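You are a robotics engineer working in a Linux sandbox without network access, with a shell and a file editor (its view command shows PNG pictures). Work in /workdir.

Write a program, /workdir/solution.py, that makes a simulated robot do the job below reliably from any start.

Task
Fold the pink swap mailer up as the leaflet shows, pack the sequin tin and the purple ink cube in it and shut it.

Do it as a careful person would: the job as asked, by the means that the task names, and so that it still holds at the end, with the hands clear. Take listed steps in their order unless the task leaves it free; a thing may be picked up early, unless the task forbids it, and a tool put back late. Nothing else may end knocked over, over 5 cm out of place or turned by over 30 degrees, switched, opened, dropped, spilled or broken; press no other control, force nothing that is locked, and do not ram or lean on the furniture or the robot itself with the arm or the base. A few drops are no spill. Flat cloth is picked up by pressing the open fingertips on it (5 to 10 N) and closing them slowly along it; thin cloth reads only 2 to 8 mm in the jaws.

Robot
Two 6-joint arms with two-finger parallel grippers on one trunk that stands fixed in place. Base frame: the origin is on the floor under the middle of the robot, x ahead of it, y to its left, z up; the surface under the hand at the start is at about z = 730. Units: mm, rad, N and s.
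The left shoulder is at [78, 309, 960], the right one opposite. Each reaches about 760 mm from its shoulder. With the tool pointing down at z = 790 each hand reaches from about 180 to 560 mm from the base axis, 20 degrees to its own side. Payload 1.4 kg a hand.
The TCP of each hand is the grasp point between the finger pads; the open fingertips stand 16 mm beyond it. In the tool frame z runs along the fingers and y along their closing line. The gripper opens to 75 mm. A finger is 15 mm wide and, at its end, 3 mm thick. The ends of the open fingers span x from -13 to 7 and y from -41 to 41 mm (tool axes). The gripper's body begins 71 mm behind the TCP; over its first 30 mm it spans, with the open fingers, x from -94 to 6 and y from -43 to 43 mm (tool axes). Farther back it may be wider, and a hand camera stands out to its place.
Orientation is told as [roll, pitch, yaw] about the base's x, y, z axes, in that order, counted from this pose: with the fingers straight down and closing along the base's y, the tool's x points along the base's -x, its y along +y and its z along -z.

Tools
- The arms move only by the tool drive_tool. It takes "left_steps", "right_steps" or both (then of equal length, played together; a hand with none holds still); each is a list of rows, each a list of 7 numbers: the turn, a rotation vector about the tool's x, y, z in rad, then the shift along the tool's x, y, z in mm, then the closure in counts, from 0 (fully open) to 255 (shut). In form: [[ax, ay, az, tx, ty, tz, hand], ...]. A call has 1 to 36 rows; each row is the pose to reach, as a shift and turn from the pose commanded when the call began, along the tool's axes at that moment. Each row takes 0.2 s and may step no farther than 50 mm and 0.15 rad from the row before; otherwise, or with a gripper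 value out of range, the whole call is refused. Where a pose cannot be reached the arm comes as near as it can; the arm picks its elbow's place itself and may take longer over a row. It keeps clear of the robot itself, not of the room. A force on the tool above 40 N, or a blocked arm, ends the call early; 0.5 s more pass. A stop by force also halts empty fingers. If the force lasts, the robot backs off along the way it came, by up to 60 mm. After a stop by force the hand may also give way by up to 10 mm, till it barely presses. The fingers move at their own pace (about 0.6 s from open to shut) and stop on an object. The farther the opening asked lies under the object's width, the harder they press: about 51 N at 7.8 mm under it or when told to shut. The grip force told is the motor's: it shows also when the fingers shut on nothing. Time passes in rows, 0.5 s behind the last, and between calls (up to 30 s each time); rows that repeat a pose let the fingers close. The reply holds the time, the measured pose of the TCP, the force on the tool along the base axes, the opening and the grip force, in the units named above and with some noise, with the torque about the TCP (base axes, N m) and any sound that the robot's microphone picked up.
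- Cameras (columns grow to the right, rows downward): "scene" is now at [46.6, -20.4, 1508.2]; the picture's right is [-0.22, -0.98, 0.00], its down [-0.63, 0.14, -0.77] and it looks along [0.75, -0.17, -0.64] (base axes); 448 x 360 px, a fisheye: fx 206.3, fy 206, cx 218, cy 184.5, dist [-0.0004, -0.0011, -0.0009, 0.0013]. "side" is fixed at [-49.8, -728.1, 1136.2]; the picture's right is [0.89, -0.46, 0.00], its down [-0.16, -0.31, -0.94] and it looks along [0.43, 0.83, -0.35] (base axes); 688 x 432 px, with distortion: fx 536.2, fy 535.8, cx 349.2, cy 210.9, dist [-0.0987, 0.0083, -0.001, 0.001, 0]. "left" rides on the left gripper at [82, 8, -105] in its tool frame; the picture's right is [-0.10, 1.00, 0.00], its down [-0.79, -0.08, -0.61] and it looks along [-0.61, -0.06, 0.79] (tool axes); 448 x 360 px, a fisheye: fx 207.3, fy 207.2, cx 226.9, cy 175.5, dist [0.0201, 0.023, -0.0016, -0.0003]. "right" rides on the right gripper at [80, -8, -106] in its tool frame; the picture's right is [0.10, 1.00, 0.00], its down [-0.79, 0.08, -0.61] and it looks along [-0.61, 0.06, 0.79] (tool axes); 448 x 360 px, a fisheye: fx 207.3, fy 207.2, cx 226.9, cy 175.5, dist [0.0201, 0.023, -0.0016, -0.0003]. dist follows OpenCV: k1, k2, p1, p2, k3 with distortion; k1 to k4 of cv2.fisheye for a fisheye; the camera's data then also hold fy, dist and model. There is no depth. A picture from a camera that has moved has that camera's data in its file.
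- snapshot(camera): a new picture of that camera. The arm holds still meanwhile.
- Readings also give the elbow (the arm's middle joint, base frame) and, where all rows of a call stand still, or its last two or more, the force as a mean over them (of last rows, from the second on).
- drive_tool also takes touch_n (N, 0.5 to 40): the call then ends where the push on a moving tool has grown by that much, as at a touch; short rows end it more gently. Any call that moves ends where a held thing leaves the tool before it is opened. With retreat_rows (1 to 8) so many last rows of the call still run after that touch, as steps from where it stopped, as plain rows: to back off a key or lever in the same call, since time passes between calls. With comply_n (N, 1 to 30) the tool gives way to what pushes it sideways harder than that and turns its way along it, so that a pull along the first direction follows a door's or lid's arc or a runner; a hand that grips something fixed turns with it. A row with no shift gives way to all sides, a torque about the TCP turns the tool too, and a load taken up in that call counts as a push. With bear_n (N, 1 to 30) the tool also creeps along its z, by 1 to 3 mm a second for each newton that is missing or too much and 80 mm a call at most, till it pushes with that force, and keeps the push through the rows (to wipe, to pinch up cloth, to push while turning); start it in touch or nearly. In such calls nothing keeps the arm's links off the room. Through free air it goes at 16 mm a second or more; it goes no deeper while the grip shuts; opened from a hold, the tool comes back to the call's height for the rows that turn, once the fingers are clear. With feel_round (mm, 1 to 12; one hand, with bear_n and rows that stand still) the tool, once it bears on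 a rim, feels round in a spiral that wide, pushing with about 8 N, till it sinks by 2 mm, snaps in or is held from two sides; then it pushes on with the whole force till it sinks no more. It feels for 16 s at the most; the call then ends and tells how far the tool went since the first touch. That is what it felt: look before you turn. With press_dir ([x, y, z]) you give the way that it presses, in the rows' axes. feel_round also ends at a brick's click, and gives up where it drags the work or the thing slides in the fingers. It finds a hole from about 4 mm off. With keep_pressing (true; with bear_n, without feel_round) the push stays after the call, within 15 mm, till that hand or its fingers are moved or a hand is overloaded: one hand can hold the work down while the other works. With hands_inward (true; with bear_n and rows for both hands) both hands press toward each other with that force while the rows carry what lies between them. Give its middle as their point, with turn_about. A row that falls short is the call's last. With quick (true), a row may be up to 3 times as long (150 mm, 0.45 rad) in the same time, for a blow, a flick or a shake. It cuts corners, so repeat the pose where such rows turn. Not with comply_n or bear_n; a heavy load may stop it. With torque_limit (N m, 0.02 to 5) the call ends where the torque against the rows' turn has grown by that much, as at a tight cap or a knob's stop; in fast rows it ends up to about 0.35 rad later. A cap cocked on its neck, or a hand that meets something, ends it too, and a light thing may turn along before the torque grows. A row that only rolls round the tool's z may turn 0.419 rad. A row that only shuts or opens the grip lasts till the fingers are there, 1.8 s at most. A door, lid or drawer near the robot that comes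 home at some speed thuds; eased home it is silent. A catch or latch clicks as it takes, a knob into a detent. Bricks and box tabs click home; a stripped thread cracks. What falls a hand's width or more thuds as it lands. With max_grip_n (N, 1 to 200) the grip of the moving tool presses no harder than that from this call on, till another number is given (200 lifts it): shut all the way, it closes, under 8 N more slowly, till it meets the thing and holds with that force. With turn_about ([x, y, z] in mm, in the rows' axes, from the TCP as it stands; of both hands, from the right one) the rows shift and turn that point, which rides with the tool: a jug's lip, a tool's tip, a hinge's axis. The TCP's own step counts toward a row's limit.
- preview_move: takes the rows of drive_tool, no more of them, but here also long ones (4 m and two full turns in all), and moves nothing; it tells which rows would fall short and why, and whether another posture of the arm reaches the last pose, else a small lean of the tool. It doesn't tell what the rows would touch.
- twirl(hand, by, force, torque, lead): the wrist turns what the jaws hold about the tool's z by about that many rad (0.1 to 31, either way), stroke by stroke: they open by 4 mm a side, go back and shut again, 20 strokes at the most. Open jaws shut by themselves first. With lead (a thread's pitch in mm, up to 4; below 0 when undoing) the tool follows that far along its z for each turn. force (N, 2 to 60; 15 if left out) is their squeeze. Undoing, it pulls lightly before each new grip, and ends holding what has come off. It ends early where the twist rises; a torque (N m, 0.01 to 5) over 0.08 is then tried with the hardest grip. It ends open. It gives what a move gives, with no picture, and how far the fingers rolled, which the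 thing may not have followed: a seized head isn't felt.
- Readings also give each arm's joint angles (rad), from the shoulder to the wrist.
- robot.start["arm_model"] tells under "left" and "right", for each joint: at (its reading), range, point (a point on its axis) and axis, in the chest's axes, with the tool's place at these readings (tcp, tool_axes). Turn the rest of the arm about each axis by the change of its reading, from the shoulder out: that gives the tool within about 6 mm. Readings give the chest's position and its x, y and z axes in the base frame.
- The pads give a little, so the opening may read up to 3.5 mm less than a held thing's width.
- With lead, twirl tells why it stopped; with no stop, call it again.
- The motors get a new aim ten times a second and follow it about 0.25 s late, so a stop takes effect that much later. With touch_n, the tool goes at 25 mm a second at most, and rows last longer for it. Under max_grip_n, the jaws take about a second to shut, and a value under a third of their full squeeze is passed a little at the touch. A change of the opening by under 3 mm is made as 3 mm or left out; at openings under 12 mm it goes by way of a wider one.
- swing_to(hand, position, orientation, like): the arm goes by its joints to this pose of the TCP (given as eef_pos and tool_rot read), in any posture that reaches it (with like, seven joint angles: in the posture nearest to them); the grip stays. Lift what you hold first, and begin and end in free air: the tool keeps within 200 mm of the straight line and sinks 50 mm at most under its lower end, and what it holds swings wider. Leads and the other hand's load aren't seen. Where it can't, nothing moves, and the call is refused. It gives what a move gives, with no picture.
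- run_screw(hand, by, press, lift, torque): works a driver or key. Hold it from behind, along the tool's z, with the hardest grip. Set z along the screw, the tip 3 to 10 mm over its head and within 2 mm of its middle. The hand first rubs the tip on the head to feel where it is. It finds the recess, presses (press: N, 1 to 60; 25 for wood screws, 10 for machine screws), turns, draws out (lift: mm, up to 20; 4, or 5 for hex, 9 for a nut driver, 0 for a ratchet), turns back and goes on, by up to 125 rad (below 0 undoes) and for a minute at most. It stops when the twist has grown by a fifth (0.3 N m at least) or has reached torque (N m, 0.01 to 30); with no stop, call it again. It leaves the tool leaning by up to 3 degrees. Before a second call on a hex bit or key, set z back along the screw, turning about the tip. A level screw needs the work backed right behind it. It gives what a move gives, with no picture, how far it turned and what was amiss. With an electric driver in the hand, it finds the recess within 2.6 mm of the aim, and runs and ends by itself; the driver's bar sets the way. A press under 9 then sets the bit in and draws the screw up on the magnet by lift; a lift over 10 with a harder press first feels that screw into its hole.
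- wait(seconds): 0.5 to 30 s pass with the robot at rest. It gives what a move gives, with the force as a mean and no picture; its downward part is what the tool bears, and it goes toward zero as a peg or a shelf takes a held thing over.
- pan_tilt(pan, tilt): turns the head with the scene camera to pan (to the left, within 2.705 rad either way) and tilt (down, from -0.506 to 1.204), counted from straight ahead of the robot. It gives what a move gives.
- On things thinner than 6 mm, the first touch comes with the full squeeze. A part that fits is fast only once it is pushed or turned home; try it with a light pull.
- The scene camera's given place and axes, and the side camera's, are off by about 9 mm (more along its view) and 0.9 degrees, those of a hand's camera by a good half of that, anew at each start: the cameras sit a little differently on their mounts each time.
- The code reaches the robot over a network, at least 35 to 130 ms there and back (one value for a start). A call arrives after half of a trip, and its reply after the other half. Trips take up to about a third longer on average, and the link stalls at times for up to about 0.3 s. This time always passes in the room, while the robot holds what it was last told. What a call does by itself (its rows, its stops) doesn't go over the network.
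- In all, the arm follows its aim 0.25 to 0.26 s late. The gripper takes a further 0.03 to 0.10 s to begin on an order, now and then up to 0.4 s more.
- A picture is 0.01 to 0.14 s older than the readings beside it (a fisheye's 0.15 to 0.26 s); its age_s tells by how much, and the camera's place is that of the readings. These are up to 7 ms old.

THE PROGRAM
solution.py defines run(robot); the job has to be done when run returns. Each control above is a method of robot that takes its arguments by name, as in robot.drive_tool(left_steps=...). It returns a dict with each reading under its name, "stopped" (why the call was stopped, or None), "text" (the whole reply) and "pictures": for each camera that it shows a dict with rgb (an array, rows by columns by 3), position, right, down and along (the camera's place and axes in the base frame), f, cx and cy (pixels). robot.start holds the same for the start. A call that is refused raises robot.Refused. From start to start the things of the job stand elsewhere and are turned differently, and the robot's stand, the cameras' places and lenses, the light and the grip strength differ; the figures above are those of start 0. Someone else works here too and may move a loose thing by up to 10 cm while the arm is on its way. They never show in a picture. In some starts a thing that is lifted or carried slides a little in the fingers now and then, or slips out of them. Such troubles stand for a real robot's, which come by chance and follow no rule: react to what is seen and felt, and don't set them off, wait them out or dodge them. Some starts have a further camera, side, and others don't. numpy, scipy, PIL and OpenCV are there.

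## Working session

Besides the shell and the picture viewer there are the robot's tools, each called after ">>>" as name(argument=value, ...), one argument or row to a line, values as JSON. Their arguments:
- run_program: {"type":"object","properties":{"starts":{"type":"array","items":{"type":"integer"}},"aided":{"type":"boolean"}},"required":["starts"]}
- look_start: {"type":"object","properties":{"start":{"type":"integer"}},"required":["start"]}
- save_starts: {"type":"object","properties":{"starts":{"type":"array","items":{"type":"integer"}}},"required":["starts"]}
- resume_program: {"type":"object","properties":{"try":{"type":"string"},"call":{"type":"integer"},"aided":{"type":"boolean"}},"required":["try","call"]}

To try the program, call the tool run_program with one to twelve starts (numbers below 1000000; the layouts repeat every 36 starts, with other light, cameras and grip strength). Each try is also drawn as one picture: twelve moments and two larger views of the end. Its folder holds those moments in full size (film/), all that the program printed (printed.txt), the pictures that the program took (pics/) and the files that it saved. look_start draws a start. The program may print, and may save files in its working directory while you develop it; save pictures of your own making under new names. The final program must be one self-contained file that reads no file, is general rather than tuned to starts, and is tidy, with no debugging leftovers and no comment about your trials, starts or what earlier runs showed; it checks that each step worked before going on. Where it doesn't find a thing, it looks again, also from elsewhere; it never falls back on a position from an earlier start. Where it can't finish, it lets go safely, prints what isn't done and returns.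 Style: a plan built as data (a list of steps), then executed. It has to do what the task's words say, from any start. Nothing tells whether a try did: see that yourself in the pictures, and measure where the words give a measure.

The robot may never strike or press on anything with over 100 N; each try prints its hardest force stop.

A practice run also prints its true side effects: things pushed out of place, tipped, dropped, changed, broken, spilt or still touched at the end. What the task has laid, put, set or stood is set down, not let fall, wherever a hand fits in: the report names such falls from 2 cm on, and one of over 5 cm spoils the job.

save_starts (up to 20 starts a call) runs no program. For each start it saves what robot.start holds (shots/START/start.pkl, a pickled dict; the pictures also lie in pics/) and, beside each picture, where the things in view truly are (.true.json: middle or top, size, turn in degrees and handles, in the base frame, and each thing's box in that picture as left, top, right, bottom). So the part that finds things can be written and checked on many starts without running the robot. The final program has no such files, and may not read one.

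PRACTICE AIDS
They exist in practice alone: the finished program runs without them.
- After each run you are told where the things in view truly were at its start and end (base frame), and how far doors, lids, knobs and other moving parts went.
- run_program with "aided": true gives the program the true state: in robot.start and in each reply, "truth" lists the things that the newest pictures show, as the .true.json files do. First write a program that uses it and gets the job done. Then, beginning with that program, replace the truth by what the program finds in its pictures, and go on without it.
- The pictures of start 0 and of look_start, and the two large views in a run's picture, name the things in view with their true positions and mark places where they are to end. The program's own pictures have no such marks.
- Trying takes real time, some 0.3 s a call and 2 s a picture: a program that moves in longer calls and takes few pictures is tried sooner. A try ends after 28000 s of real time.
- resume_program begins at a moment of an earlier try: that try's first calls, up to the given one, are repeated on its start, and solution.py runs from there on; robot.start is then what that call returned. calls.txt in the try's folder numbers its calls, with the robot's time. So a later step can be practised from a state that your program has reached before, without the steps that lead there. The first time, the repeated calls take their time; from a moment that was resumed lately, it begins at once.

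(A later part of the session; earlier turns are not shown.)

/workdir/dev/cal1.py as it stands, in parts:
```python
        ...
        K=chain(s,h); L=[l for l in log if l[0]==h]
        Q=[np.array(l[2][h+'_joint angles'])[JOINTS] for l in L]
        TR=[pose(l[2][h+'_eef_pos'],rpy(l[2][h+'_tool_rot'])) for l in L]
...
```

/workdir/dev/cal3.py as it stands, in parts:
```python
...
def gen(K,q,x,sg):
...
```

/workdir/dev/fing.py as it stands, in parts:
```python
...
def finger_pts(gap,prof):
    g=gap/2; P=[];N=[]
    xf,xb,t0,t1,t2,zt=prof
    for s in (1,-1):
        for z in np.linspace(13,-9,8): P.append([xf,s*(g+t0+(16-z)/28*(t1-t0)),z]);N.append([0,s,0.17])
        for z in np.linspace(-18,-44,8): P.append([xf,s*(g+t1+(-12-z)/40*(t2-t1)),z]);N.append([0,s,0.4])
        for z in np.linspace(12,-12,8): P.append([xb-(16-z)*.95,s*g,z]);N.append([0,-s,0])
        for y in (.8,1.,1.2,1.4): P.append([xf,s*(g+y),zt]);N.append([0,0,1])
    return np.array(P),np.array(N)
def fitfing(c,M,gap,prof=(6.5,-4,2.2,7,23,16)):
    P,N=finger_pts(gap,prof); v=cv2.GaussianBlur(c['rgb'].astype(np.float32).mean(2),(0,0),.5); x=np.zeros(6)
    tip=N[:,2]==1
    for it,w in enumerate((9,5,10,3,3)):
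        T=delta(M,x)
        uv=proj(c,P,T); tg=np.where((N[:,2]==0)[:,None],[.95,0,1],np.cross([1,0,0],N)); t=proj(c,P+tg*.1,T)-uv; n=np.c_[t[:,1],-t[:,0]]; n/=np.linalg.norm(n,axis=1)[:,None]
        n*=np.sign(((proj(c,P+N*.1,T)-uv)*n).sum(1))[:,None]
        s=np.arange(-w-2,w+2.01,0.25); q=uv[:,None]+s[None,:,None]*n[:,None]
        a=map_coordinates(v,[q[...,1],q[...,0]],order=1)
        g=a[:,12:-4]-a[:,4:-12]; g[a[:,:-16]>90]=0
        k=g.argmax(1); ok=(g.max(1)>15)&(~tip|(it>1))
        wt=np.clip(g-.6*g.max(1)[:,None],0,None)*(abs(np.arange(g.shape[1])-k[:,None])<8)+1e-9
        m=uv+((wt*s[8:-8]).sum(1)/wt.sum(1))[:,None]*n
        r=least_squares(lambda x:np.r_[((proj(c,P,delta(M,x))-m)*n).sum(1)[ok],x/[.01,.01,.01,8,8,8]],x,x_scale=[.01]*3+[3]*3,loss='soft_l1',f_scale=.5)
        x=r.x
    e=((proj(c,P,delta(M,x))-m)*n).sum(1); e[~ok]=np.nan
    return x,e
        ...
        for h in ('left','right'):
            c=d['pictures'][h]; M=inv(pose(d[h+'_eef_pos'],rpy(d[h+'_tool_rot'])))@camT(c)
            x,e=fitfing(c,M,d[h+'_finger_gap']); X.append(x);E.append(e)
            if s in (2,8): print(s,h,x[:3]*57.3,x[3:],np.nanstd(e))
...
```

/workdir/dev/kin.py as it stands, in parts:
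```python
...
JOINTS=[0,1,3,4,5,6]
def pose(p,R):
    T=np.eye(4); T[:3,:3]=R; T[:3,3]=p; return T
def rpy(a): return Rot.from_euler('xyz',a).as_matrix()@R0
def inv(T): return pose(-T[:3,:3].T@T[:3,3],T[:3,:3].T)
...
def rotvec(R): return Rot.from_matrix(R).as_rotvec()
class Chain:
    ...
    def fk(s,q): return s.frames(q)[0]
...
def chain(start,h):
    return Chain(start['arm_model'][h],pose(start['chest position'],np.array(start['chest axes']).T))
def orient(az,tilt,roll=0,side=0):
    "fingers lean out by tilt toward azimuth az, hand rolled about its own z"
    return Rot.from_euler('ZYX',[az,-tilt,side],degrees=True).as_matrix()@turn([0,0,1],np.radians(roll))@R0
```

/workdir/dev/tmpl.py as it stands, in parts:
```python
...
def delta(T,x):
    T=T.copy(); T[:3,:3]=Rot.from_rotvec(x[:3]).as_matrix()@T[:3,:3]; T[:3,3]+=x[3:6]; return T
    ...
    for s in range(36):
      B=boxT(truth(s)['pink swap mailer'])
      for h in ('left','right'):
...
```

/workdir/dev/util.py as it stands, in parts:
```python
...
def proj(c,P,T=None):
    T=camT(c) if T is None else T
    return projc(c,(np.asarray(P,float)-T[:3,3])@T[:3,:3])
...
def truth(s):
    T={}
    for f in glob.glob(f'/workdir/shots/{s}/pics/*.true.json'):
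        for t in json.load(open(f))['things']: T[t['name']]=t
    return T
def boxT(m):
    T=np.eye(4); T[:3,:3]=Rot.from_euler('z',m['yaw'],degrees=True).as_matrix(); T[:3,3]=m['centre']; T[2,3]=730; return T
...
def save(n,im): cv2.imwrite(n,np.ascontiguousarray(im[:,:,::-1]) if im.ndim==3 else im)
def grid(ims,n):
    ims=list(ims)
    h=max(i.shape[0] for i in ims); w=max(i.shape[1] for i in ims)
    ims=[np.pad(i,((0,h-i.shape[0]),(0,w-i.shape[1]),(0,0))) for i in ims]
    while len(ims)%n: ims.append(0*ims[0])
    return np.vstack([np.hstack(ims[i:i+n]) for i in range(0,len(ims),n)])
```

```bash
cd /workdir/dev; sed -i 's/for z in np.linspace(12,-12,8): P.append(\[xb/for z in np.linspace(13,2,8): P.append([xb/' fing.py; python3 fing.py; sed -i 's/prof=(6.5,-4,2.2,7,23,16)/prof=(6.5,-4,2.4,7.4,23.8,16)/' fing.py;  python3 fing.py
```

```text
2 left [-0.02  1.09 -0.23] [ 1.15 -0.06 -6.64] 0.36576238032773517
2 right [-0.03  1.   -0.02] [-3.62  0.6   2.65] 0.09914006155475392
8 left [ 0.07  1.03 -0.24] [ 0.19 -3.97 -2.92] 0.11314573297673435
8 right [ 0.39  1.16 -0.42] [-8.79 -1.83 -3.62] 0.15904186528005657
[-0.13  1.01 -0.1  -2.03  0.27  1.09] [ 0.05  1.02 -0.24 -3.65 -0.39  0.34] [0.46 0.39 0.55 4.3  2.72 5.26]
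[[-0.14 -0.12 -0.09 -0.07 -0.07 -0.02 -0.02  0.01 -0.04 -0.06 -0.05 -0.06 -0.07 -0.07 -0.07 -0.07 -0.16 -0.14 -0.13 -0.13 -0.11 -0.1  -0.13 -0.06  0.34  0.28  0.24  0.22]
 [-0.25 -0.17 -0.16 -0.13 -0.1  -0.05 -0.02  0.01 -0.07 -0.06 -0.05 -0.05  0.    0.   -0.02  0.01 -0.17 -0.14 -0.1  -0.14 -0.15 -0.15 -0.13 -0.06  0.24  0.2   0.14  0.12]]
[0.1  0.11 0.13 0.14 0.15 0.16 0.17 0.18 0.19 0.21 0.26 0.39]
2 left [ 0.01  0.61 -0.23] [ 2.39  0.02 -6.05] 0.35458829354555255
2 right [-0.06  0.51 -0.04] [-2.45  0.47  3.21] 0.10851853333493644
8 left [ 0.1   0.54 -0.23] [ 1.39 -3.89 -2.34] 0.1312240355249369
8 right [ 0.33  0.72 -0.49] [-7.72 -2.11 -3.11] 0.11265075406670266
[-0.09  0.54 -0.08 -0.89  0.41  1.65] [ 0.04  0.57 -0.22 -2.51 -0.41  0.85] [0.49 0.38 0.47 4.37 2.71 5.27]
[[-0.04 -0.01  0.    0.03  0.06  0.08  0.09  0.11 -0.06 -0.07 -0.05 -0.06 -0.06 -0.07 -0.07 -0.09 -0.09 -0.06 -0.04 -0.03 -0.01  0.   -0.01  0.06  0.21  0.15  0.12  0.09]
 [-0.15 -0.08 -0.06 -0.03  0.    0.06  0.1   0.1  -0.09 -0.06 -0.07 -0.07 -0.02  0.    0.    0.   -0.1  -0.07 -0.02 -0.05 -0.05 -0.04 -0.01  0.08  0.12  0.07  0.02 -0.02]]
[0.09 0.1  0.11 0.11 0.12 0.12 0.13 0.15 0.15 0.17 0.21 0.35]
```

```bash
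cd /workdir/dev; sed -i 's/prof=(6.5,-4,2.4,7.4,23.8,16)/prof=(6.5,-4,2.5,7.7,24.6,16)/; s/x\/\[.01,.01,.01,8,8,8\]/x\/[.002,.002,.002,8,8,8]/' fing.py; python3 fing.py | sed -n '3,5p'
cat > exp.py <<'EOF'
"""quick rig for physics experiments on start 8 / 2 (aided, stored calibration)"""
import pickle,os,time
from util import *
from kin import *
from cal3 import gen
from fing import fitfing
from tmpl import delta
H=('left','right')
def lerp(A,B,t): return pose(A[:3,3]+(B[:3,3]-A[:3,3])*t,Rot.from_rotvec(rotvec(B[:3,:3]@A[:3,:3].T)*t).as_matrix()@A[:3,:3])
def at(p,R,tp=(1.25,0,16)): return pose(np.array(p,float)-R@np.array(tp),R)
def short(n): return ''.join(w[0] for w in n[17:].split()).upper()
class Rig:
    def __init__(s,robot,st,resume=None):
        s.robot=robot; s0=pickle.load(open(f'/workdir/shots/{st}/start.pkl','rb')); cal=pickle.load(open('/workdir/dev/cal.pkl','rb'))
        s.K={h:chain(s0,h) for h in H}; s.x={h:cal[st,h][0] for h in H}; s.M={};s.D={}
        for h in H:
            M=cal[st,h][1]; s.M[h]=delta(M,fitfing(s0['pictures'][h],M,74.9)[0]); s.D[h]=M@inv(s.M[h])
        s.cmd={h:pose(s0[h+'_eef_pos'],rpy(s0[h+'_tool_rot'])) for h in H}; s.g={h:0 for h in H}; s.q={h:s.K[h].at for h in H}
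        s.r=s0; s.n=0; s.B=boxT(truth(st)['pink swap mailer']); s.shots=[]; s.ang={}
        if resume: s.cmd,s.g,s.q,s.r,s.n,s.B=pickle.load(open(f'/workdir/runs/{resume[0]}/ck_{resume[1]}.pkl','rb'))
    def ck(s,name):
        pickle.dump((s.cmd,s.g,s.q,s.r,s.n,s.B),open(f'ck_{name}.pkl','wb')); print('CK',name,s.n)
    def true(s,h,q): return gen(s.K[h],q,s.x[h],np.zeros(6))[0]@s.D[h]
    def now(s,h): return s.true(h,np.array(s.r[h+'_joint angles'])[JOINTS])
    def aim(s,h): return s.true(h,s.q[h])
    def ik(s,h,T,q):
        for _ in range(5):
            q,e=s.K[h].ik(T@inv(s.true(h,q))@s.K[h].fk(q),q)
        if e>.5: raise RuntimeError(f'no ik {h} {T[:3,3]} {q} {e}')
        return q
    def move(s,v=120,w=.6,hold=0,gl=None,gr=None,left=None,right=None,log=False,**kw):
        W={h:([s.aim(h)]+([p] if isinstance(p,np.ndarray) else list(p))) for h,p in zip(H,(left,right)) if p is not None}
        for h,g in zip(H,(gl,gr)):
            if g is not None:
                s.g[h]=g
                if h not in W: W[h]=[s.aim(h)]*max([2]+[len(x) for x in W.values()])
        rows={h:[] for h in W}
        for i in range(len(next(iter(W.values())))-1):
            n=max(int(max(np.linalg.norm(P[i][:3,3]-P[i+1][:3,3])/v,np.linalg.norm(rotvec(P[i][:3,:3].T@P[i+1][:3,:3]))/w)/.2)+1 for P in W.values())
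            for h,P in W.items():
                for k in range(1,n+1):
                    s.q[h]=s.ik(h,lerp(P[i],P[i+1],k/n),s.q[h]); rows[h].append(s.K[h].fk(s.q[h]))
        for h in W: rows[h]+=rows[h][-1:]*hold
        for i in range(0,len(rows[h]),36):
            a={}
            for h in W:
                a[h+'_steps']=[[*rotvec((D:=inv(s.cmd[h])@T)[:3,:3]),*D[:3,3],s.g[h]] for T in rows[h][i:i+36]]; s.cmd[h]=rows[h][i:i+36][-1]
            s.r=s.robot.drive_tool(**a,**kw); s.n+=1
            ex={k:v for k,v in s.r.items() if 'sound' in k or 'heard' in k}
            if ex: print('SOUND',ex)
            if s.r['stopped']: print('STOP',s.r['stopped'])
        if log:
            for h in W: s.rep(h)
    def rep(s,h):
        Bi=inv(s.B); tp=[1.25,0,16,1]; A,N=Bi@s.aim(h),Bi@s.now(h)
        print(' ',h[0],'aim',(A@tp)[:3].round(1),'dev',((N-A)@tp)[:3].round(1),np.degrees(rotvec(N[:3,:3]@A[:3,:3].T)).round(1),'F',(Bi[:3,:3]@s.r[h+'_force']).round(1),'gap',s.r[h+'_finger_gap'])
    def snap(s,*cams,label=''):
        A={};m=None
        for c in cams:
            r=s.robot.snapshot(camera=c); s.n+=1; p=r['pictures'][c]
            for t in r.get('truth',[]):
                if 'now' in t and 'mailer' in t['name']: A[short(t['name'])]=int(t['now'])
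                if t['name']=='pink swap mailer': m=t; s.B=boxT(t)
            im=p['rgb']
            if c in H: im=im[::-1,::-1][60:,24:424]
            else:
                u,v=proj(p,s.B[:3,3]+[0,0,40]); k=1.35 if c=='side' else 2.6
                im=cv2.warpAffine(im,np.array([[k,0,200-k*u],[0,k,150-k*v]]),(400,300),flags=cv2.INTER_CUBIC)
            im=np.ascontiguousarray((255*(im/255.)**.75).astype(np.uint8)); cv2.putText(im,f'{s.n} {label}',(4,16),0,.55,(255,255,0),2); s.shots.append(im)
        s.ang.update(A)
        print(s.n,label,m and (m['centre'],m['yaw'],m['tilt']),' '.join(f'{k}={v}' for k,v in sorted(A.items()) if v))
        save('/workdir/dev/sheet.jpg',grid(s.shots[-16:],4 if len(s.shots)>9 else 3))
    def b(s,p,az,tilt,roll=0,side=0,tp=(1.25,0,16)):
        "pose in box frame"
        return s.B@at(p,orient(az,tilt,roll,side),tp)
EOF
cd /workdir; cat > solution.py <<'EOF'
import sys; sys.path.insert(0,'/workdir/dev')
from exp import *
def run(robot):
    R=Rig(robot,8)
    R.move(right=at([300,-330,900],orient(0,15)),left=R.b([0,0,40],90,10))
    for z in (4,2,1,0,-2,-5,-9):
        R.move(left=R.b([0,0,z],90,10),v=40,hold=2,log=True)
    R.snap('left','side')
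    R.move(left=R.b([0,0,-5],120,10),v=40,w=.4,log=True)
    R.snap('left','side')
    R.move(left=at([347,20,725],orient(0,10)),v=40,w=.4,log=True)
    R.snap('left','side')
    R.move(left=R.b([0,0,20],90,10))
    R.move(left=[R.b([-30,0,20],20,25),R.b([-30,0,-6],20,25)],v=50,log=True)
    R.snap('side')
    R.move(right=R.b([190,25,40],180,30,-90),gr=255)
    R.ck('held')
    for z in (4,2,1,0):
        R.move(right=R.b([190,25,z],180,30,-90),v=40,hold=2,log=True)
    R.snap('right','side')
    for x in (183,180,177):
        R.move(right=R.b([x,25,0],180,30,-90),v=20,hold=2,log=True)
    R.snap('right')
    for a in (10,25,45):
        R.move(right=R.b([133.7+43*np.cos(np.radians(a)),25,43*np.sin(np.radians(a))],180,30,-90),v=20,hold=2,log=True)
        R.snap('right','side')
EOF
```

```text
8 left [ 0.06  0.01 -0.04] [ 2.55 -3.56 -1.57] 0.20235697997417804
8 right [ 0.33  0.02 -0.11] [-6.14 -1.43 -2.35] 0.27278055037637
[-0.    0.01 -0.    0.22  0.73  2.38] [ 0.06  0.01 -0.01 -1.36  0.09  1.95] [0.45 0.04 0.04 4.48 2.89 4.92]
```

>>> run_program(
  starts=[8],
  aided=true,
)

```text
start 8: the program ran to its end; ended at 37 s after 39 calls; force stops 0; side effects: swap box is still touched; picture: runs/007_start8/film.png
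truly, at the start (base frame, mm): pink swap mailer middle [347.0, 42.0, 731.0], turned -96.0 degrees; sequin tin middle [397.0, -184.0, 739.0], turned -117.0 degrees; pink swap mailer inside top [351.0, 42.0, 732.0], turned -96.0 degrees; purple ink cube middle [545.0, 195.0, 739.0], turned 31.0 degrees; pink swap mailer right inner wall middle [331.0, -114.0, 731.0], turned to -0.0 degrees (shut 90.0, open 0.0); pink swap mailer right wall top middle [334.0, -88.0, 731.0], turned to -0.0 degrees (shut 90.0, open 0.0); pink swap mailer right outer wall middle [336.0, -62.0, 731.0], turned to -0.0 degrees (shut 90.0, open 0.0); pink swap mailer left inner wall middle [363.0, 198.0, 731.0], turned to -0.0 degrees (shut 90.0, open 0.0); pink swap mailer left wall top middle [360.0, 173.0, 731.0], turned to -0.0 degrees (shut 90.0, open 0.0); pink swap mailer right front ear middle [264.0, -50.0, 731.0], turned to -0.0 degrees (shut 90.0, open 0.0); pink swap mailer left outer wall middle [357.0, 147.0, 731.0], turned to -0.0 degrees (shut 90.0, open 0.0); pink swap mailer left front ear middle [284.0, 149.0, 731.0], turned to -0.0 degrees (shut 90.0, open 0.0); pink swap mailer right back ear middle [410.0, -65.0, 731.0], turned to 0.0 degrees (shut 90.0, open 0.0); pink swap mailer left back ear middle [430.0, 134.0, 731.0], turned to 0.0 degrees (shut 90.0, open 0.0); pink swap mailer front wall middle [273.0, 50.0, 731.0], turned to 0.0 degrees (shut 90.0, open 0.0); pink swap mailer right lid wing middle [488.0, -63.0, 731.0], turned to 0.0 degrees (shut 90.0, open 0.0)
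truly, at the end (base frame, mm): pink swap mailer middle [342.0, 34.0, 731.0], turned -96.0 degrees; sequin tin middle [397.0, -184.0, 739.0], turned -117.0 degrees; pink swap mailer inside top [346.0, 34.0, 732.0], turned -96.0 degrees; purple ink cube middle [545.0, 195.0, 739.0], turned 31.0 degrees; pink swap mailer right inner wall middle [326.0, -122.0, 731.0], turned to -0.0 degrees (shut 90.0, open 0.0); pink swap mailer right wall top middle [328.0, -96.0, 731.0], turned to -0.0 degrees (shut 90.0, open 0.0); pink swap mailer left outer wall middle [354.0, 139.0, 731.0], turned to 0.0 degrees (shut 90.0, open 0.0); pink swap mailer front wall middle [268.0, 42.0, 731.0], turned to 0.0 degrees (shut 90.0, open 0.0); pink swap mailer right outer wall middle [331.0, -70.0, 731.0], turned to 0.0 degrees (shut 90.0, open 0.0); pink swap mailer back wall middle [417.0, 26.0, 731.0], turned to -0.0 degrees (shut 90.0, open 0.0); pink swap mailer left wall top middle [357.0, 165.0, 731.0], turned to -0.0 degrees (shut 90.0, open 0.0); pink swap mailer right back ear middle [405.0, -73.0, 731.0], turned to 0.0 degrees (shut 90.0, open 0.0); pink swap mailer left front ear middle [280.0, 142.0, 731.0], turned to 0.0 degrees (shut 90.0, open 0.0); pink swap mailer left back ear middle [426.0, 126.0, 731.0], turned to 0.0 degrees (shut 90.0, open 0.0); pink swap mailer left inner wall middle [359.0, 190.0, 731.0], turned to -0.0 degrees (shut 90.0, open 0.0); pink swap mailer right front ear middle [259.0, -58.0, 731.0], turned to 0.0 degrees (shut 90.0, open 0.0)
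truly, parts that move: pink swap mailer right inner wall turns from 90 (shut) to 0 (open) degrees: -0 at the start, -0 to -0 on the way, -0 at the end; pink swap mailer right wall top turns from 90 (shut) to 0 (open) degrees: -0 at the start, -0 to -0 on the way, -0 at the end; pink swap mailer right outer wall turns from 90 (shut) to 0 (open) degrees: -0 at the start, -0 to -0 on the way, 0 at the end; pink swap mailer left inner wall turns from 90 (shut) to 0 (open) degrees: -0 at the start, -0 to -0 on the way, -0 at the end; pink swap mailer left wall top turns from 90 (shut) to 0 (open) degrees: -0 at the start, -0 to -0 on the way, -0 at the end; pink swap mailer right front ear turns from 90 (shut) to 0 (open) degrees: -0 at the start, -0 to -0 on the way, 0 at the end; pink swap mailer left outer wall turns from 90 (shut) to 0 (open) degrees: -0 at the start, -0 to -0 on the way, 0 at the end; pink swap mailer left front ear turns from 90 (shut) to 0 (open) degrees: -0 at the start, -0 to -0 on the way, 0 at the end
  l aim [0. 0. 4.] dev [-0.3  0.9  1.9] [ 0.1 -0.1  0. ] F [-0.2 -0.3  0.2] gap 75.0
  l aim [0. 0. 2.] dev [-0.3  0.8  2.1] [ 0.  -0.1  0. ] F [0.2 0.  0.4] gap 75.0
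  l aim [-0.  0.  1.] dev [-0.2  1.1  2.3] [ 0.1 -0.1  0. ] F [0.  0.7 0.4] gap 75.0
  l aim [-0.  0.  0.] dev [-0.2  1.1  3.3] [ 0.1 -0.1  0. ] F [ 0.1 -0.7  1.3] gap 75.0
  l aim [ 0.  0. -2.] dev [-0.2  1.1  5.3] [ 0.1 -0.1  0. ] F [-0.  -2.5  1.9] gap 75.0
  l aim [ 0.  0. -5.] dev [-0.2  1.1  8.3] [ 0.1 -0.1  0. ] F [-0.4 -0.7  3.1] gap 75.0
  l aim [ 0.  0. -9.] dev [ 0.3  0.3 11.6] [-0.  -0.1  0. ] F [-0.6 -1.7  5.3] gap 75.0
10  ([347.0, 42.0, 731.0], -96.0, 0) 
  l aim [-0.  0. -5.] dev [-2.5 12.3  9.2] [ 2.6  0.6 -0.3] F [0.  1.9 2.7] gap 75.0
13  ([345.0, 40.0, 731.0], -95.0, 0) 
  l aim [19.8  3.7 -5. ] dev [-3.   5.   8.3] [1.1 0.3 0.7] F [-3.9 -1.5  5.5] gap 74.8
16  ([343.0, 35.0, 731.0], -96.0, 0) 
  l aim [-30.   0.  -6.] dev [ 1.7  0.7 10.3] [ 0.2 -0.4 -0.1] F [-2.2 -0.4  6.6] gap 75.0
19  ([342.0, 34.0, 731.0], -96.0, 0) 
CK held 20
  r aim [190.  25.   4.] dev [0.  1.6 1.6] [0.2 0.1 0.1] F [-0.2  0.1  0.7] gap 0.0
  r aim [190.  25.   2.] dev [0.2 1.  1.6] [-0.   0.   0.1] F [-0.2 -0.  -0.5] gap 0.0
  r aim [190.  25.   1.] dev [0.3 0.6 1.4] [-0.   0.   0.1] F [0.4 0.6 0.6] gap 0.0
  r aim [190.  25.   0.] dev [0.4 0.4 0.7] [-0.1  0.   0.1] F [-0.8  0.2  0. ] gap 0.0
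26  ([342.0, 34.0, 731.0], -96.0, 0) 
  r aim [183.  25.  -0.] dev [0.8 0.2 0.6] [-0.1  0.2  0.1] F [0.8 0.1 1.4] gap 0.0
  r aim [180.  25.  -0.] dev [ 0.5 -1.1  0.8] [-0.4  0.2  0. ] F [ 0.   0.5 -0.4] gap 0.0
  r aim [177.  25.  -0.] dev [ 1.5 -0.6  1. ] [-0.3  0.2  0. ] F [ 0.8 -0.5  0.8] gap 0.0
30  ([342.0, 34.0, 731.0], -96.0, 0) 
  r aim [176.   25.    7.5] dev [ 1.3 -1.4 -1.4] [-0.5 -0.   0.1] F [-0.2 -0.5 -0.9] gap 0.0
33  ([342.0, 34.0, 731.0], -96.0, 0) 
  r aim [172.7  25.   18.2] dev [ 0.6 -2.3 -2.2] [-0.5  0.1  0.1] F [ 0.1  0.2 -0.9] gap 0.0
36  ([342.0, 34.0, 731.0], -96.0, 0) 
  r aim [164.1  25.   30.4] dev [ 0.3 -0.8 -2. ] [-0.5  0.1  0.2] F [-0.1  0.2 -0.7] gap 0.0
39  ([342.0, 34.0, 731.0], -96.0, 0)
```

View /workdir/dev/sheet.jpg

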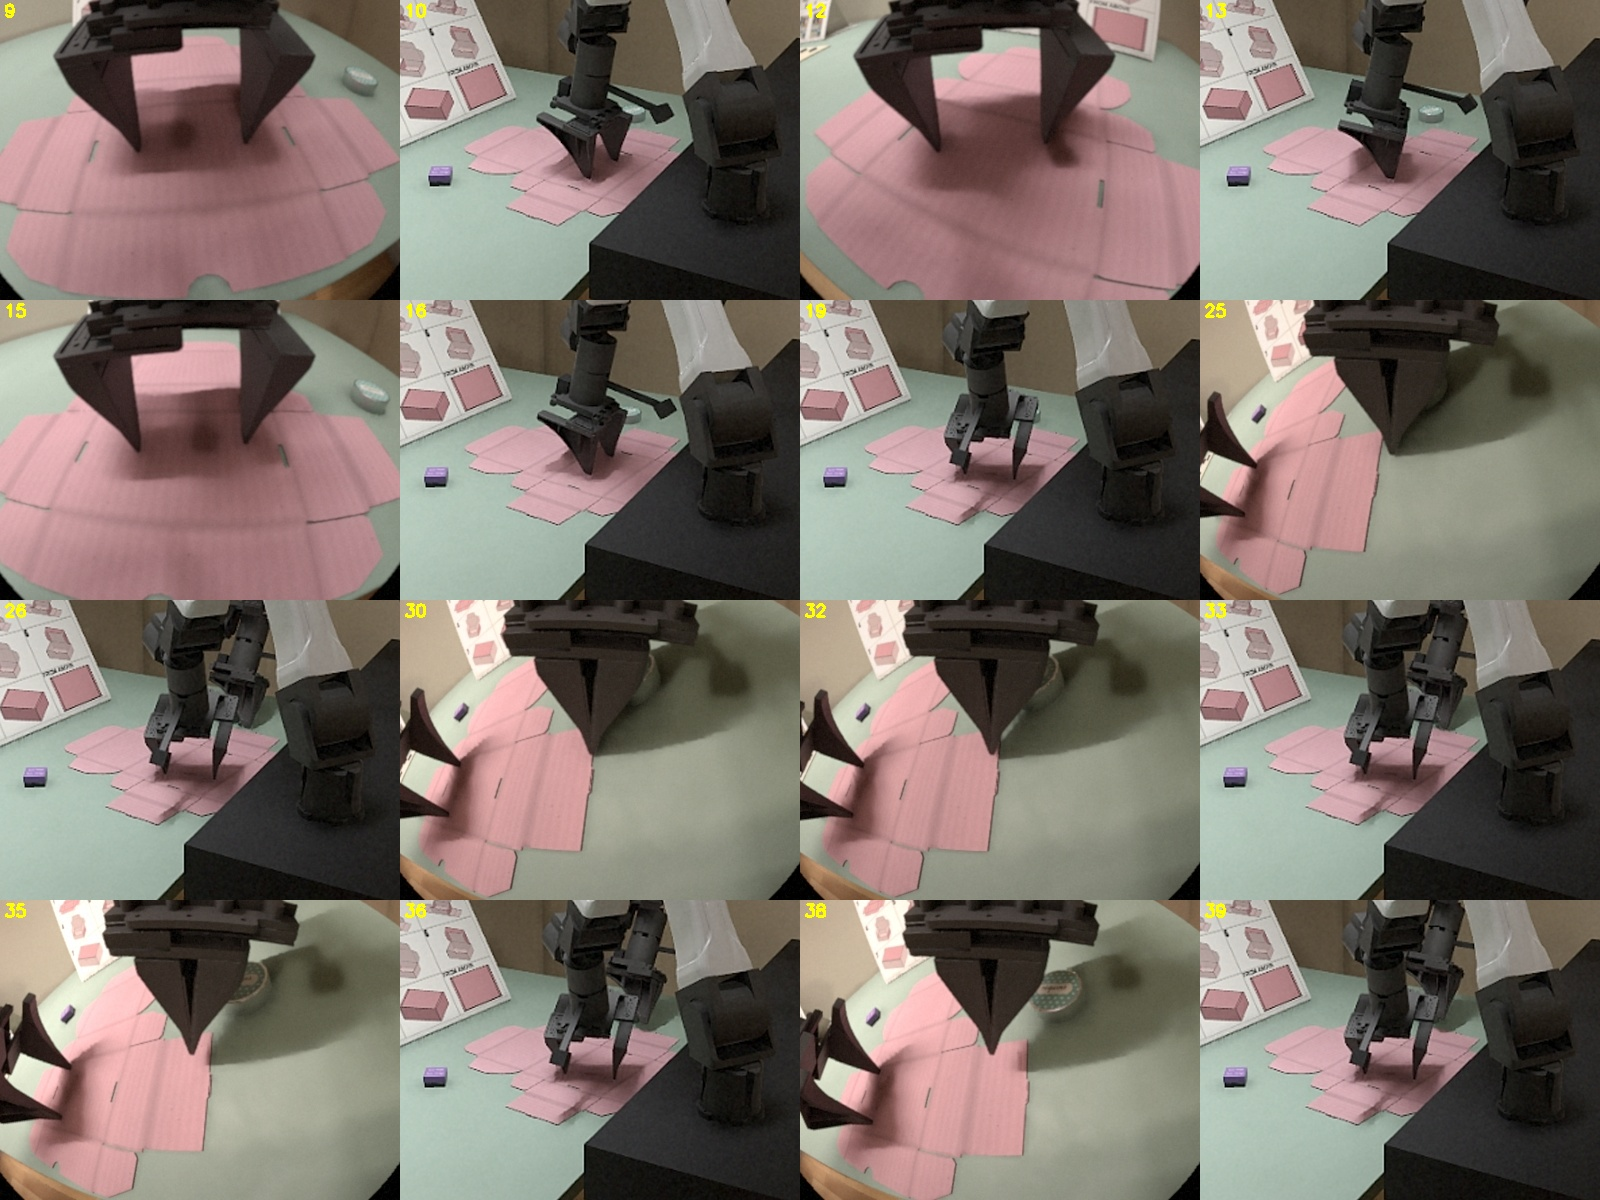

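```bash
cd /workdir; cat > solution.py <<'EOF'
import sys; sys.path.insert(0,'/workdir/dev')
from exp import *
def run(robot):
    R=Rig(robot,8,('007_start8','held'))
    R.move(left=R.b([-30,0,-22],20,25),v=50,log=True)
    def test(name,tilt,g,ty,od,dz):
        P=lambda x,z:R.b([x,-25,z],180,tilt,-90,tp=(1.25,ty,16))
        print(name, (inv(R.B)@P(0,0))[:3,1])
        R.move(right=[P(190,40)],gr=g)
        R.move(right=[P(190,dz),P(179-od,dz)],v=40,hold=2,log=True)
        R.move(right=[P(179-od-2,18)],v=20,hold=2,log=True)
        R.snap('right',label=name)
        R.move(right=[P(195,18)],v=40)
        R.snap('right',label='rel')
    test('closed 5',5,255,-2.3,10,-2)
    test('closed 15',15,255,-2.3,10,-2)
    test('pad 10',10,0,37.5,10,-2)
    test('pad 25',25,0,37.5,10,-2)
EOF
```

```text
(no output)
```

>>> resume_program(
  try="007_start8",
  call=20,
  aided=true,
)

```text
start 8: the program ran to its end; ended at 53 s after 25 calls; force stops 1, the hardest at 42 N; side effects: none; picture: runs/008_start8/film.png
truly, at the start (base frame, mm): pink swap mailer middle [347.0, 42.0, 731.0], turned -96.0 degrees; sequin tin middle [397.0, -184.0, 739.0], turned -117.0 degrees; pink swap mailer inside top [351.0, 42.0, 732.0], turned -96.0 degrees; purple ink cube middle [545.0, 195.0, 739.0], turned 31.0 degrees; pink swap mailer right inner wall middle [331.0, -114.0, 731.0], turned to -0.0 degrees (shut 90.0, open 0.0); pink swap mailer right wall top middle [334.0, -88.0, 731.0], turned to -0.0 degrees (shut 90.0, open 0.0); pink swap mailer right outer wall middle [336.0, -62.0, 731.0], turned to -0.0 degrees (shut 90.0, open 0.0); pink swap mailer left inner wall middle [363.0, 198.0, 731.0], turned to -0.0 degrees (shut 90.0, open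 0.0); pink swap mailer left wall top middle [360.0, 173.0, 731.0], turned to -0.0 degrees (shut 90.0, open 0.0); pink swap mailer right front ear middle [264.0, -50.0, 731.0], turned to -0.0 degrees (shut 90.0, open 0.0); pink swap mailer left outer wall middle [357.0, 147.0, 731.0], turned to -0.0 degrees (shut 90.0, open 0.0); pink swap mailer left front ear middle [284.0, 149.0, 731.0], turned to -0.0 degrees (shut 90.0, open 0.0); pink swap mailer right back ear middle [410.0, -65.0, 731.0], turned to 0.0 degrees (shut 90.0, open 0.0); pink swap mailer left back ear middle [430.0, 134.0, 731.0], turned to 0.0 degrees (shut 90.0, open 0.0); pink swap mailer front wall middle [273.0, 50.0, 731.0], turned to 0.0 degrees (shut 90.0, open 0.0); pink swap mailer right lid wing middle [488.0, -63.0, 731.0], turned to 0.0 degrees (shut 90.0, open 0.0)
truly, at the end (base frame, mm): pink swap mailer middle [344.0, 33.0, 731.0], turned -96.0 degrees; sequin tin middle [397.0, -184.0, 739.0], turned -117.0 degrees; pink swap mailer inside top [348.0, 33.0, 732.0], turned -96.0 degrees; purple ink cube middle [545.0, 195.0, 739.0], turned 31.0 degrees; pink swap mailer left outer wall middle [355.0, 137.0, 731.0], turned to 0.0 degrees (shut 90.0, open 0.0); pink swap mailer front wall middle [270.0, 41.0, 731.0], turned to 0.0 degrees (shut 90.0, open 0.0); pink swap mailer back wall middle [419.0, 25.0, 731.0], turned to 0.0 degrees (shut 90.0, open 0.0); pink swap mailer left wall top middle [358.0, 164.0, 731.0], turned to -0.0 degrees (shut 90.0, open 0.0); pink swap mailer left front ear middle [282.0, 140.0, 731.0], turned to 0.0 degrees (shut 90.0, open 0.0); pink swap mailer left back ear middle [427.0, 125.0, 731.0], turned to 0.0 degrees (shut 90.0, open 0.0); pink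 swap mailer right inner wall middle [327.0, -123.0, 732.0], turned to 0.8 degrees (shut 90.0, open 0.0); pink swap mailer left inner wall middle [360.0, 189.0, 731.0], turned to -0.0 degrees (shut 90.0, open 0.0); pink swap mailer right wall top middle [330.0, -98.0, 731.0], turned to 0.7 degrees (shut 90.0, open 0.0); pink swap mailer right outer wall middle [333.0, -71.0, 731.0], turned to 0.0 degrees (shut 90.0, open 0.0); pink swap mailer right front ear middle [260.0, -59.0, 731.0], turned to 0.0 degrees (shut 90.0, open 0.0); pink swap mailer lid middle [492.0, 17.0, 731.0], turned to -0.0 degrees (shut 90.0, open 0.0)
truly, parts that move: pink swap mailer right inner wall turns from 90 (shut) to 0 (open) degrees: -0 at the start, -0 to 3.6 on the way, 0.8 at the end; pink swap mailer right wall top turns from 90 (shut) to 0 (open) degrees: -0 at the start, -0 to 4 on the way, 0.7 at the end; pink swap mailer right outer wall turns from 90 (shut) to 0 (open) degrees: -0 at the start, -0 to 5 on the way, 0 at the end; pink swap mailer left inner wall turns from 90 (shut) to 0 (open) degrees: -0 at the start, -0 to -0 on the way, -0 at the end; pink swap mailer left wall top turns from 90 (shut) to 0 (open) degrees: -0 at the start, -0 to -0 on the way, -0 at the end; pink swap mailer right front ear turns from 90 (shut) to 0 (open) degrees: -0 at the start, -0 to -0 on the way, 0 at the end; pink swap mailer left outer wall turns from 90 (shut) to 0 (open) degrees: -0 at the start, -0 to -0 on the way, 0 at the end; pink swap mailer left front ear turns from 90 (shut) to 0 (open) degrees: -0 at the start, -0 to -0 on the way, 0 at the end
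  l aim [-30.   0. -22.] dev [ 1.6  1.5 25.5] [-0.  -0.7 -0.1] F [-6.5 -6.3 22.2] gap 75.0
closed 5 [-1.    0.    0.09]
  r aim [166.7 -25.   -1.8] dev [12.2 -0.6  1.3] [ 0.2 -2.1  0.1] F [3.4 0.1 3.7] gap 0.0
  r aim [164.7 -25.   18.2] dev [ 3.   0.3 -3.2] [ 0.2 -0.7  0.2] F [ 1.5  0.2 -0.5] gap 0.0
25 closed 5 ([343.0, 34.0, 731.0], -96.0, 0) RIW=1 RWT=1
27 rel ([343.0, 34.0, 731.0], -96.0, 0) RIW=1 RWT=1
closed 15 [-0.97  0.    0.26]
  r aim [166.8 -25.   -1.4] dev [12.4  0.6  0.8] [ 0.2 -2.6 -0.4] F [ 4.7 -0.   2.8] gap 0.0
  r aim [164.8 -25.   18.6] dev [13.4  0.9 -6.3] [ 0.4 -3.2 -0.3] F [ 2.5 -0.2 -0.7] gap 0.0
31 closed 15 ([343.0, 34.0, 731.0], -96.0, 0) RIW=3 ROW=5 RWT=4
33 rel ([343.0, 34.0, 731.0], -96.0, 0) 
pad 10 [-0.98  0.    0.17]
  r aim [205.9 -25.   -8.5] dev [16.4  0.8 11.2] [-0.  -4.2 -0.5] F [ 3.9  0.6 13.8] gap 75.0
  r aim [203.9 -25.   11.5] dev [ 3.7 -1.8 -2.7] [-0.5 -1.1 -0.2] F [-0.1 -0.6 -0.4] gap 75.0
37 pad 10 ([343.0, 34.0, 731.0], -96.0, 0) 
39 rel ([343.0, 34.0, 731.0], -96.0, 0) 
pad 25 [-0.91  0.    0.42]
STOP stopped in row 8 (right hand): the force on the tool passed its limit at 42 N (the readings are from after the stop); the commanded pose is now the measured one
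  r aim [203.  -25.  -17.9] dev [21.2  0.3 35.5] [-3.3  0.8 -3.4] F [-0.5  0.7  1.1] gap 75.0
  r aim [201.  -25.    2.2] dev [22.1  1.2 28.7] [-2.5  0.9 -2.6] F [ 0.4 -0.2  0.1] gap 75.0
43 pad 25 ([344.0, 33.0, 731.0], -96.0, 0) 
45 rel ([344.0, 33.0, 731.0], -96.0, 0)
```

View /workdir/dev/sheet.jpg

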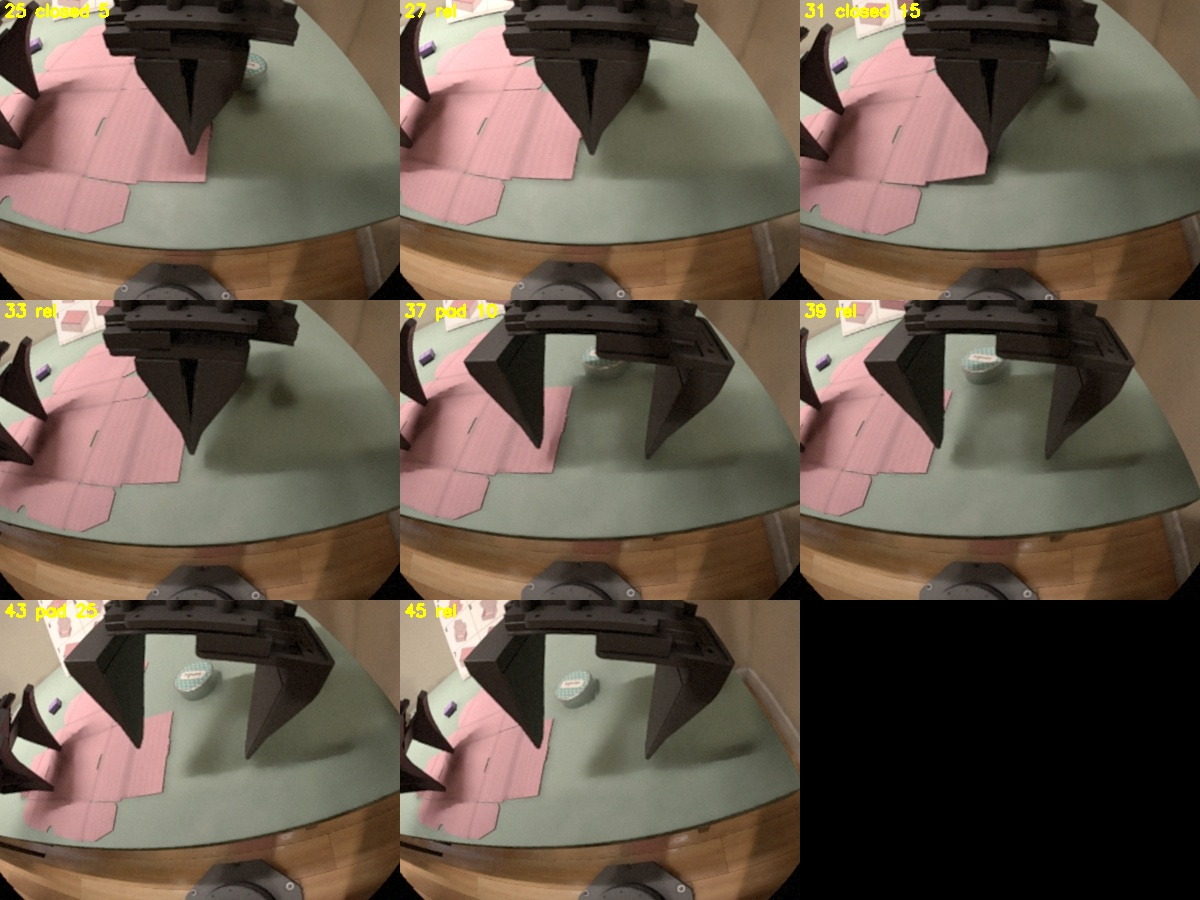

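```bash
cd /workdir; cat > solution.py <<'EOF'
import sys; sys.path.insert(0,'/workdir/dev')
from exp import *
def run(robot):
    R=Rig(robot,8,('007_start8','held'))
    R.move(left=[R.b([-30,0,20],20,25),R.b([-60,0,20],20,30),R.b([-60,0,-15],20,30)],v=50,log=True)
    def test(name,tilt,g,ty,od,dz,rel=True):
        P=lambda x,z,t=tilt:R.b([x,-25,z],180,t,-90,tp=(1.25,ty,16))
        R.move(right=[P(190,40)],gr=g)
        R.move(right=[P(190,dz),P(179-od,dz)],v=40,hold=2,log=True)
        R.move(right=[P(179-od-2,25)],v=20,hold=2,log=True)
        R.snap('right',label=name)
        if rel: R.move(right=[P(195,18)],v=40)
        return P
    test('closed 22',22,255,2.3,10,-2)
    test('closed 30',30,255,2.3,10,-2)
    test('pad 10',10,0,-37.5,10,-2)
    test('pad 25',25,0,-37.5,10,-2)
    test('pad 40',40,0,-37.5,10,-2)
    P=test('closed 15',15,255,2.3,14,-2,False)
    for x,z in ((150,50),(125,65),(90,70),(60,65)):
        R.move(right=P(x,z,25),v=30,hold=2,log=True)
        R.snap('right')
    R.move(right=[P(190,65,25)],v=60)
    R.snap('right',label='rel')
    robot.wait(seconds=20);R.n+=1
    R.snap('right',label='20s')
EOF
```

```text
(no output)
```

>>> resume_program(
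  try="007_start8",
  call=20,
  aided=true,
)

```text
start 8: the program ran to its end; ended at 103 s after 42 calls; force stops 1, the hardest at 40 N; side effects: none; picture: runs/009_start8/film.png
truly, at the start (base frame, mm): pink swap mailer middle [347.0, 42.0, 731.0], turned -96.0 degrees; sequin tin middle [397.0, -184.0, 739.0], turned -117.0 degrees; pink swap mailer inside top [351.0, 42.0, 732.0], turned -96.0 degrees; purple ink cube middle [545.0, 195.0, 739.0], turned 31.0 degrees; pink swap mailer right inner wall middle [331.0, -114.0, 731.0], turned to -0.0 degrees (shut 90.0, open 0.0); pink swap mailer right wall top middle [334.0, -88.0, 731.0], turned to -0.0 degrees (shut 90.0, open 0.0); pink swap mailer right outer wall middle [336.0, -62.0, 731.0], turned to -0.0 degrees (shut 90.0, open 0.0); pink swap mailer left inner wall middle [363.0, 198.0, 731.0], turned to -0.0 degrees (shut 90.0, open 0.0); pink swap mailer left wall top middle [360.0, 173.0, 731.0], turned to -0.0 degrees (shut 90.0, open 0.0); pink swap mailer right front ear middle [264.0, -50.0, 731.0], turned to -0.0 degrees (shut 90.0, open 0.0); pink swap mailer left outer wall middle [357.0, 147.0, 731.0], turned to -0.0 degrees (shut 90.0, open 0.0); pink swap mailer left front ear middle [284.0, 149.0, 731.0], turned to -0.0 degrees (shut 90.0, open 0.0); pink swap mailer right back ear middle [410.0, -65.0, 731.0], turned to 0.0 degrees (shut 90.0, open 0.0); pink swap mailer left back ear middle [430.0, 134.0, 731.0], turned to 0.0 degrees (shut 90.0, open 0.0); pink swap mailer front wall middle [273.0, 50.0, 731.0], turned to 0.0 degrees (shut 90.0, open 0.0); pink swap mailer right lid wing middle [488.0, -63.0, 731.0], turned to 0.0 degrees (shut 90.0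, open 0.0)
truly, at the end (base frame, mm): pink swap mailer middle [344.0, 32.0, 731.0], turned -96.0 degrees; sequin tin middle [397.0, -184.0, 739.0], turned -117.0 degrees; pink swap mailer inside top [348.0, 31.0, 732.0], turned -96.0 degrees; purple ink cube middle [545.0, 195.0, 739.0], turned 31.0 degrees; pink swap mailer left outer wall middle [355.0, 136.0, 731.0], turned to 0.0 degrees (shut 90.0, open 0.0); pink swap mailer left wall top middle [358.0, 162.0, 731.0], turned to -0.0 degrees (shut 90.0, open 0.0); pink swap mailer left front ear middle [282.0, 139.0, 731.0], turned to 0.0 degrees (shut 90.0, open 0.0); pink swap mailer left back ear middle [428.0, 124.0, 731.0], turned to 0.0 degrees (shut 90.0, open 0.0); pink swap mailer left inner wall middle [361.0, 188.0, 731.0], turned to -0.0 degrees (shut 90.0, open 0.0); pink swap mailer front wall middle [270.0, 40.0, 731.0], turned to 0.0 degrees (shut 90.0, open 0.0); pink swap mailer right inner wall middle [328.0, -124.0, 731.0], turned to 0.0 degrees (shut 90.0, open 0.0); pink swap mailer back wall middle [419.0, 24.0, 731.0], turned to 0.0 degrees (shut 90.0, open 0.0); pink swap mailer right wall top middle [331.0, -99.0, 731.0], turned to 0.0 degrees (shut 90.0, open 0.0); pink swap mailer right outer wall middle [333.0, -73.0, 731.0], turned to -0.0 degrees (shut 90.0, open 0.0); pink swap mailer right front ear middle [261.0, -60.0, 731.0], turned to 0.0 degrees (shut 90.0, open 0.0); pink swap mailer left lid wing middle [504.0, 106.0, 731.0], turned to 0.0 degrees (shut 90.0, open 0.0)
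truly, parts that move: pink swap mailer right inner wall turns from 90 (shut) to 0 (open) degrees: -0 at the start, -0 to -0 on the way, 0 at the end; pink swap mailer right wall top turns from 90 (shut) to 0 (open) degrees: -0 at the start, -0 to -0 on the way, 0 at the end; pink swap mailer right outer wall turns from 90 (shut) to 0 (open) degrees: -0 at the start, -0 to -0 on the way, -0 at the end; pink swap mailer left inner wall turns from 90 (shut) to 0 (open) degrees: -0 at the start, -0 to -0 on the way, -0 at the end; pink swap mailer left wall top turns from 90 (shut) to 0 (open) degrees: -0 at the start, -0 to -0 on the way, -0 at the end; pink swap mailer right front ear turns from 90 (shut) to 0 (open) degrees: -0 at the start, -0 to -0 on the way, 0 at the end; pink swap mailer left outer wall turns from 90 (shut) to 0 (open) degrees: -0 at the start, -0 to -0 on the way, 0 at the end; pink swap mailer left front ear turns from 90 (shut) to 0 (open) degrees: -0 at the start, -0 to -0 on the way, 0 at the end
  l aim [-60.   0. -15.] dev [ 2.7  1.8 19.3] [ 0.2 -0.9  0.3] F [-4.8 -4.6 16.2] gap 75.0
  r aim [171.1 -25.   -2.9] dev [14.1  0.2  2.6] [-0.6 -2.2 -1.1] F [7.8 0.3 9.8] gap 0.0
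  r aim [169.1 -25.   24.1] dev [ 2.6 -0.5 -3.2] [-0.  -0.8 -0.1] F [ 1.5  0.1 -0.6] gap 0.0
25 closed 22 ([344.0, 32.0, 731.0], -96.0, 0) 
STOP stopped in row 10 (right hand): the force on the tool passed its limit at 40 N (the readings are from after the stop); the commanded pose is now the measured one
  r aim [171.  -25.   -3.2] dev [9.6 2.2 5.4] [-0.6  0.3 -0.8] F [-0.3 -0.4  0.1] gap 0.0
  r aim [169.  -25.   23.9] dev [12.   0.5  1.3] [-0.9 -0.3 -1. ] F [ 0.  -1.2  0.4] gap 0.0
30 closed 30 ([344.0, 32.0, 731.0], -96.0, 0) 
  r aim [132.1 -25.    4.5] dev [12.1  3.8  3.5] [-0.2 -0.4 -1. ] F [ 0.5 -0.1 -0.2] gap 75.0
  r aim [130.1 -25.   31.5] dev [12.5  2.6  0. ] [-0.7 -0.7 -1.1] F [-0.5  0.4 -0.8] gap 75.0
35 pad 10 ([344.0, 32.0, 731.0], -96.0, 0) 
  r aim [135.  -25.   13.8] dev [12.9  1.8  3.2] [-0.4 -0.5 -0.8] F [-0.3 -0.3 -0.6] gap 75.0
  r aim [133.  -25.   40.8] dev [12.5  2.5  0.3] [-0.6 -0.6 -0.8] F [1.  0.4 0. ] gap 75.0
40 pad 25 ([344.0, 32.0, 731.0], -96.0, 0) 
  r aim [140.3 -25.   22.1] dev [12.2  2.   4. ] [-0.3 -0.3 -1.3] F [ 0.6  1.1 -0.3] gap 75.0
  r aim [138.3 -25.   49.1] dev [12.   3.2  0.9] [-0.7 -0.5 -1.2] F [-0.5 -0.1 -0.8] gap 75.0
45 pad 40 ([344.0, 32.0, 731.0], -96.0, 0) 
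  r aim [167.2 -25.   -2.6] dev [13.   1.2  3.2] [-0.4 -0.4 -0.9] F [ 0.  -1.3 -0.1] gap 0.0
  r aim [165.2 -25.   24.4] dev [12.6  1.2  0.7] [-0.7 -0.5 -0.9] F [ 1.   0.3 -1.4] gap 0.0
50 closed 15 ([344.0, 32.0, 731.0], -96.0, 0) 
  r aim [152.1 -25.   49. ] dev [12.   3.1  1.2] [-0.6 -0.8 -1.2] F [ 0.1  0.1 -0.7] gap 0.0
52  ([344.0, 32.0, 731.0], -96.0, 0) 
  r aim [127.1 -25.   64. ] dev [12.4  2.2  0. ] [-0.7 -0.7 -0.9] F [0.5 1.2 0. ] gap 0.0
54  ([344.0, 32.0, 731.0], -96.0, 0) 
  r aim [ 92.1 -25.   69. ] dev [12.4  4.2  1.8] [-0.3 -0.5 -0.9] F [ 0.6 -0.7  0. ] gap 0.0
56  ([344.0, 32.0, 731.0], -96.0, 0) 
  r aim [ 62.1 -25.   64. ] dev [12.6  4.4  3.2] [-0.3 -0.6 -1.1] F [ 0.5 -1.1 -0.3] gap 0.0
58  ([344.0, 32.0, 731.0], -96.0, 0) 
60 rel ([344.0, 32.0, 731.0], -96.0, 0) 
62 20s ([344.0, 32.0, 731.0], -96.0, 0)
```

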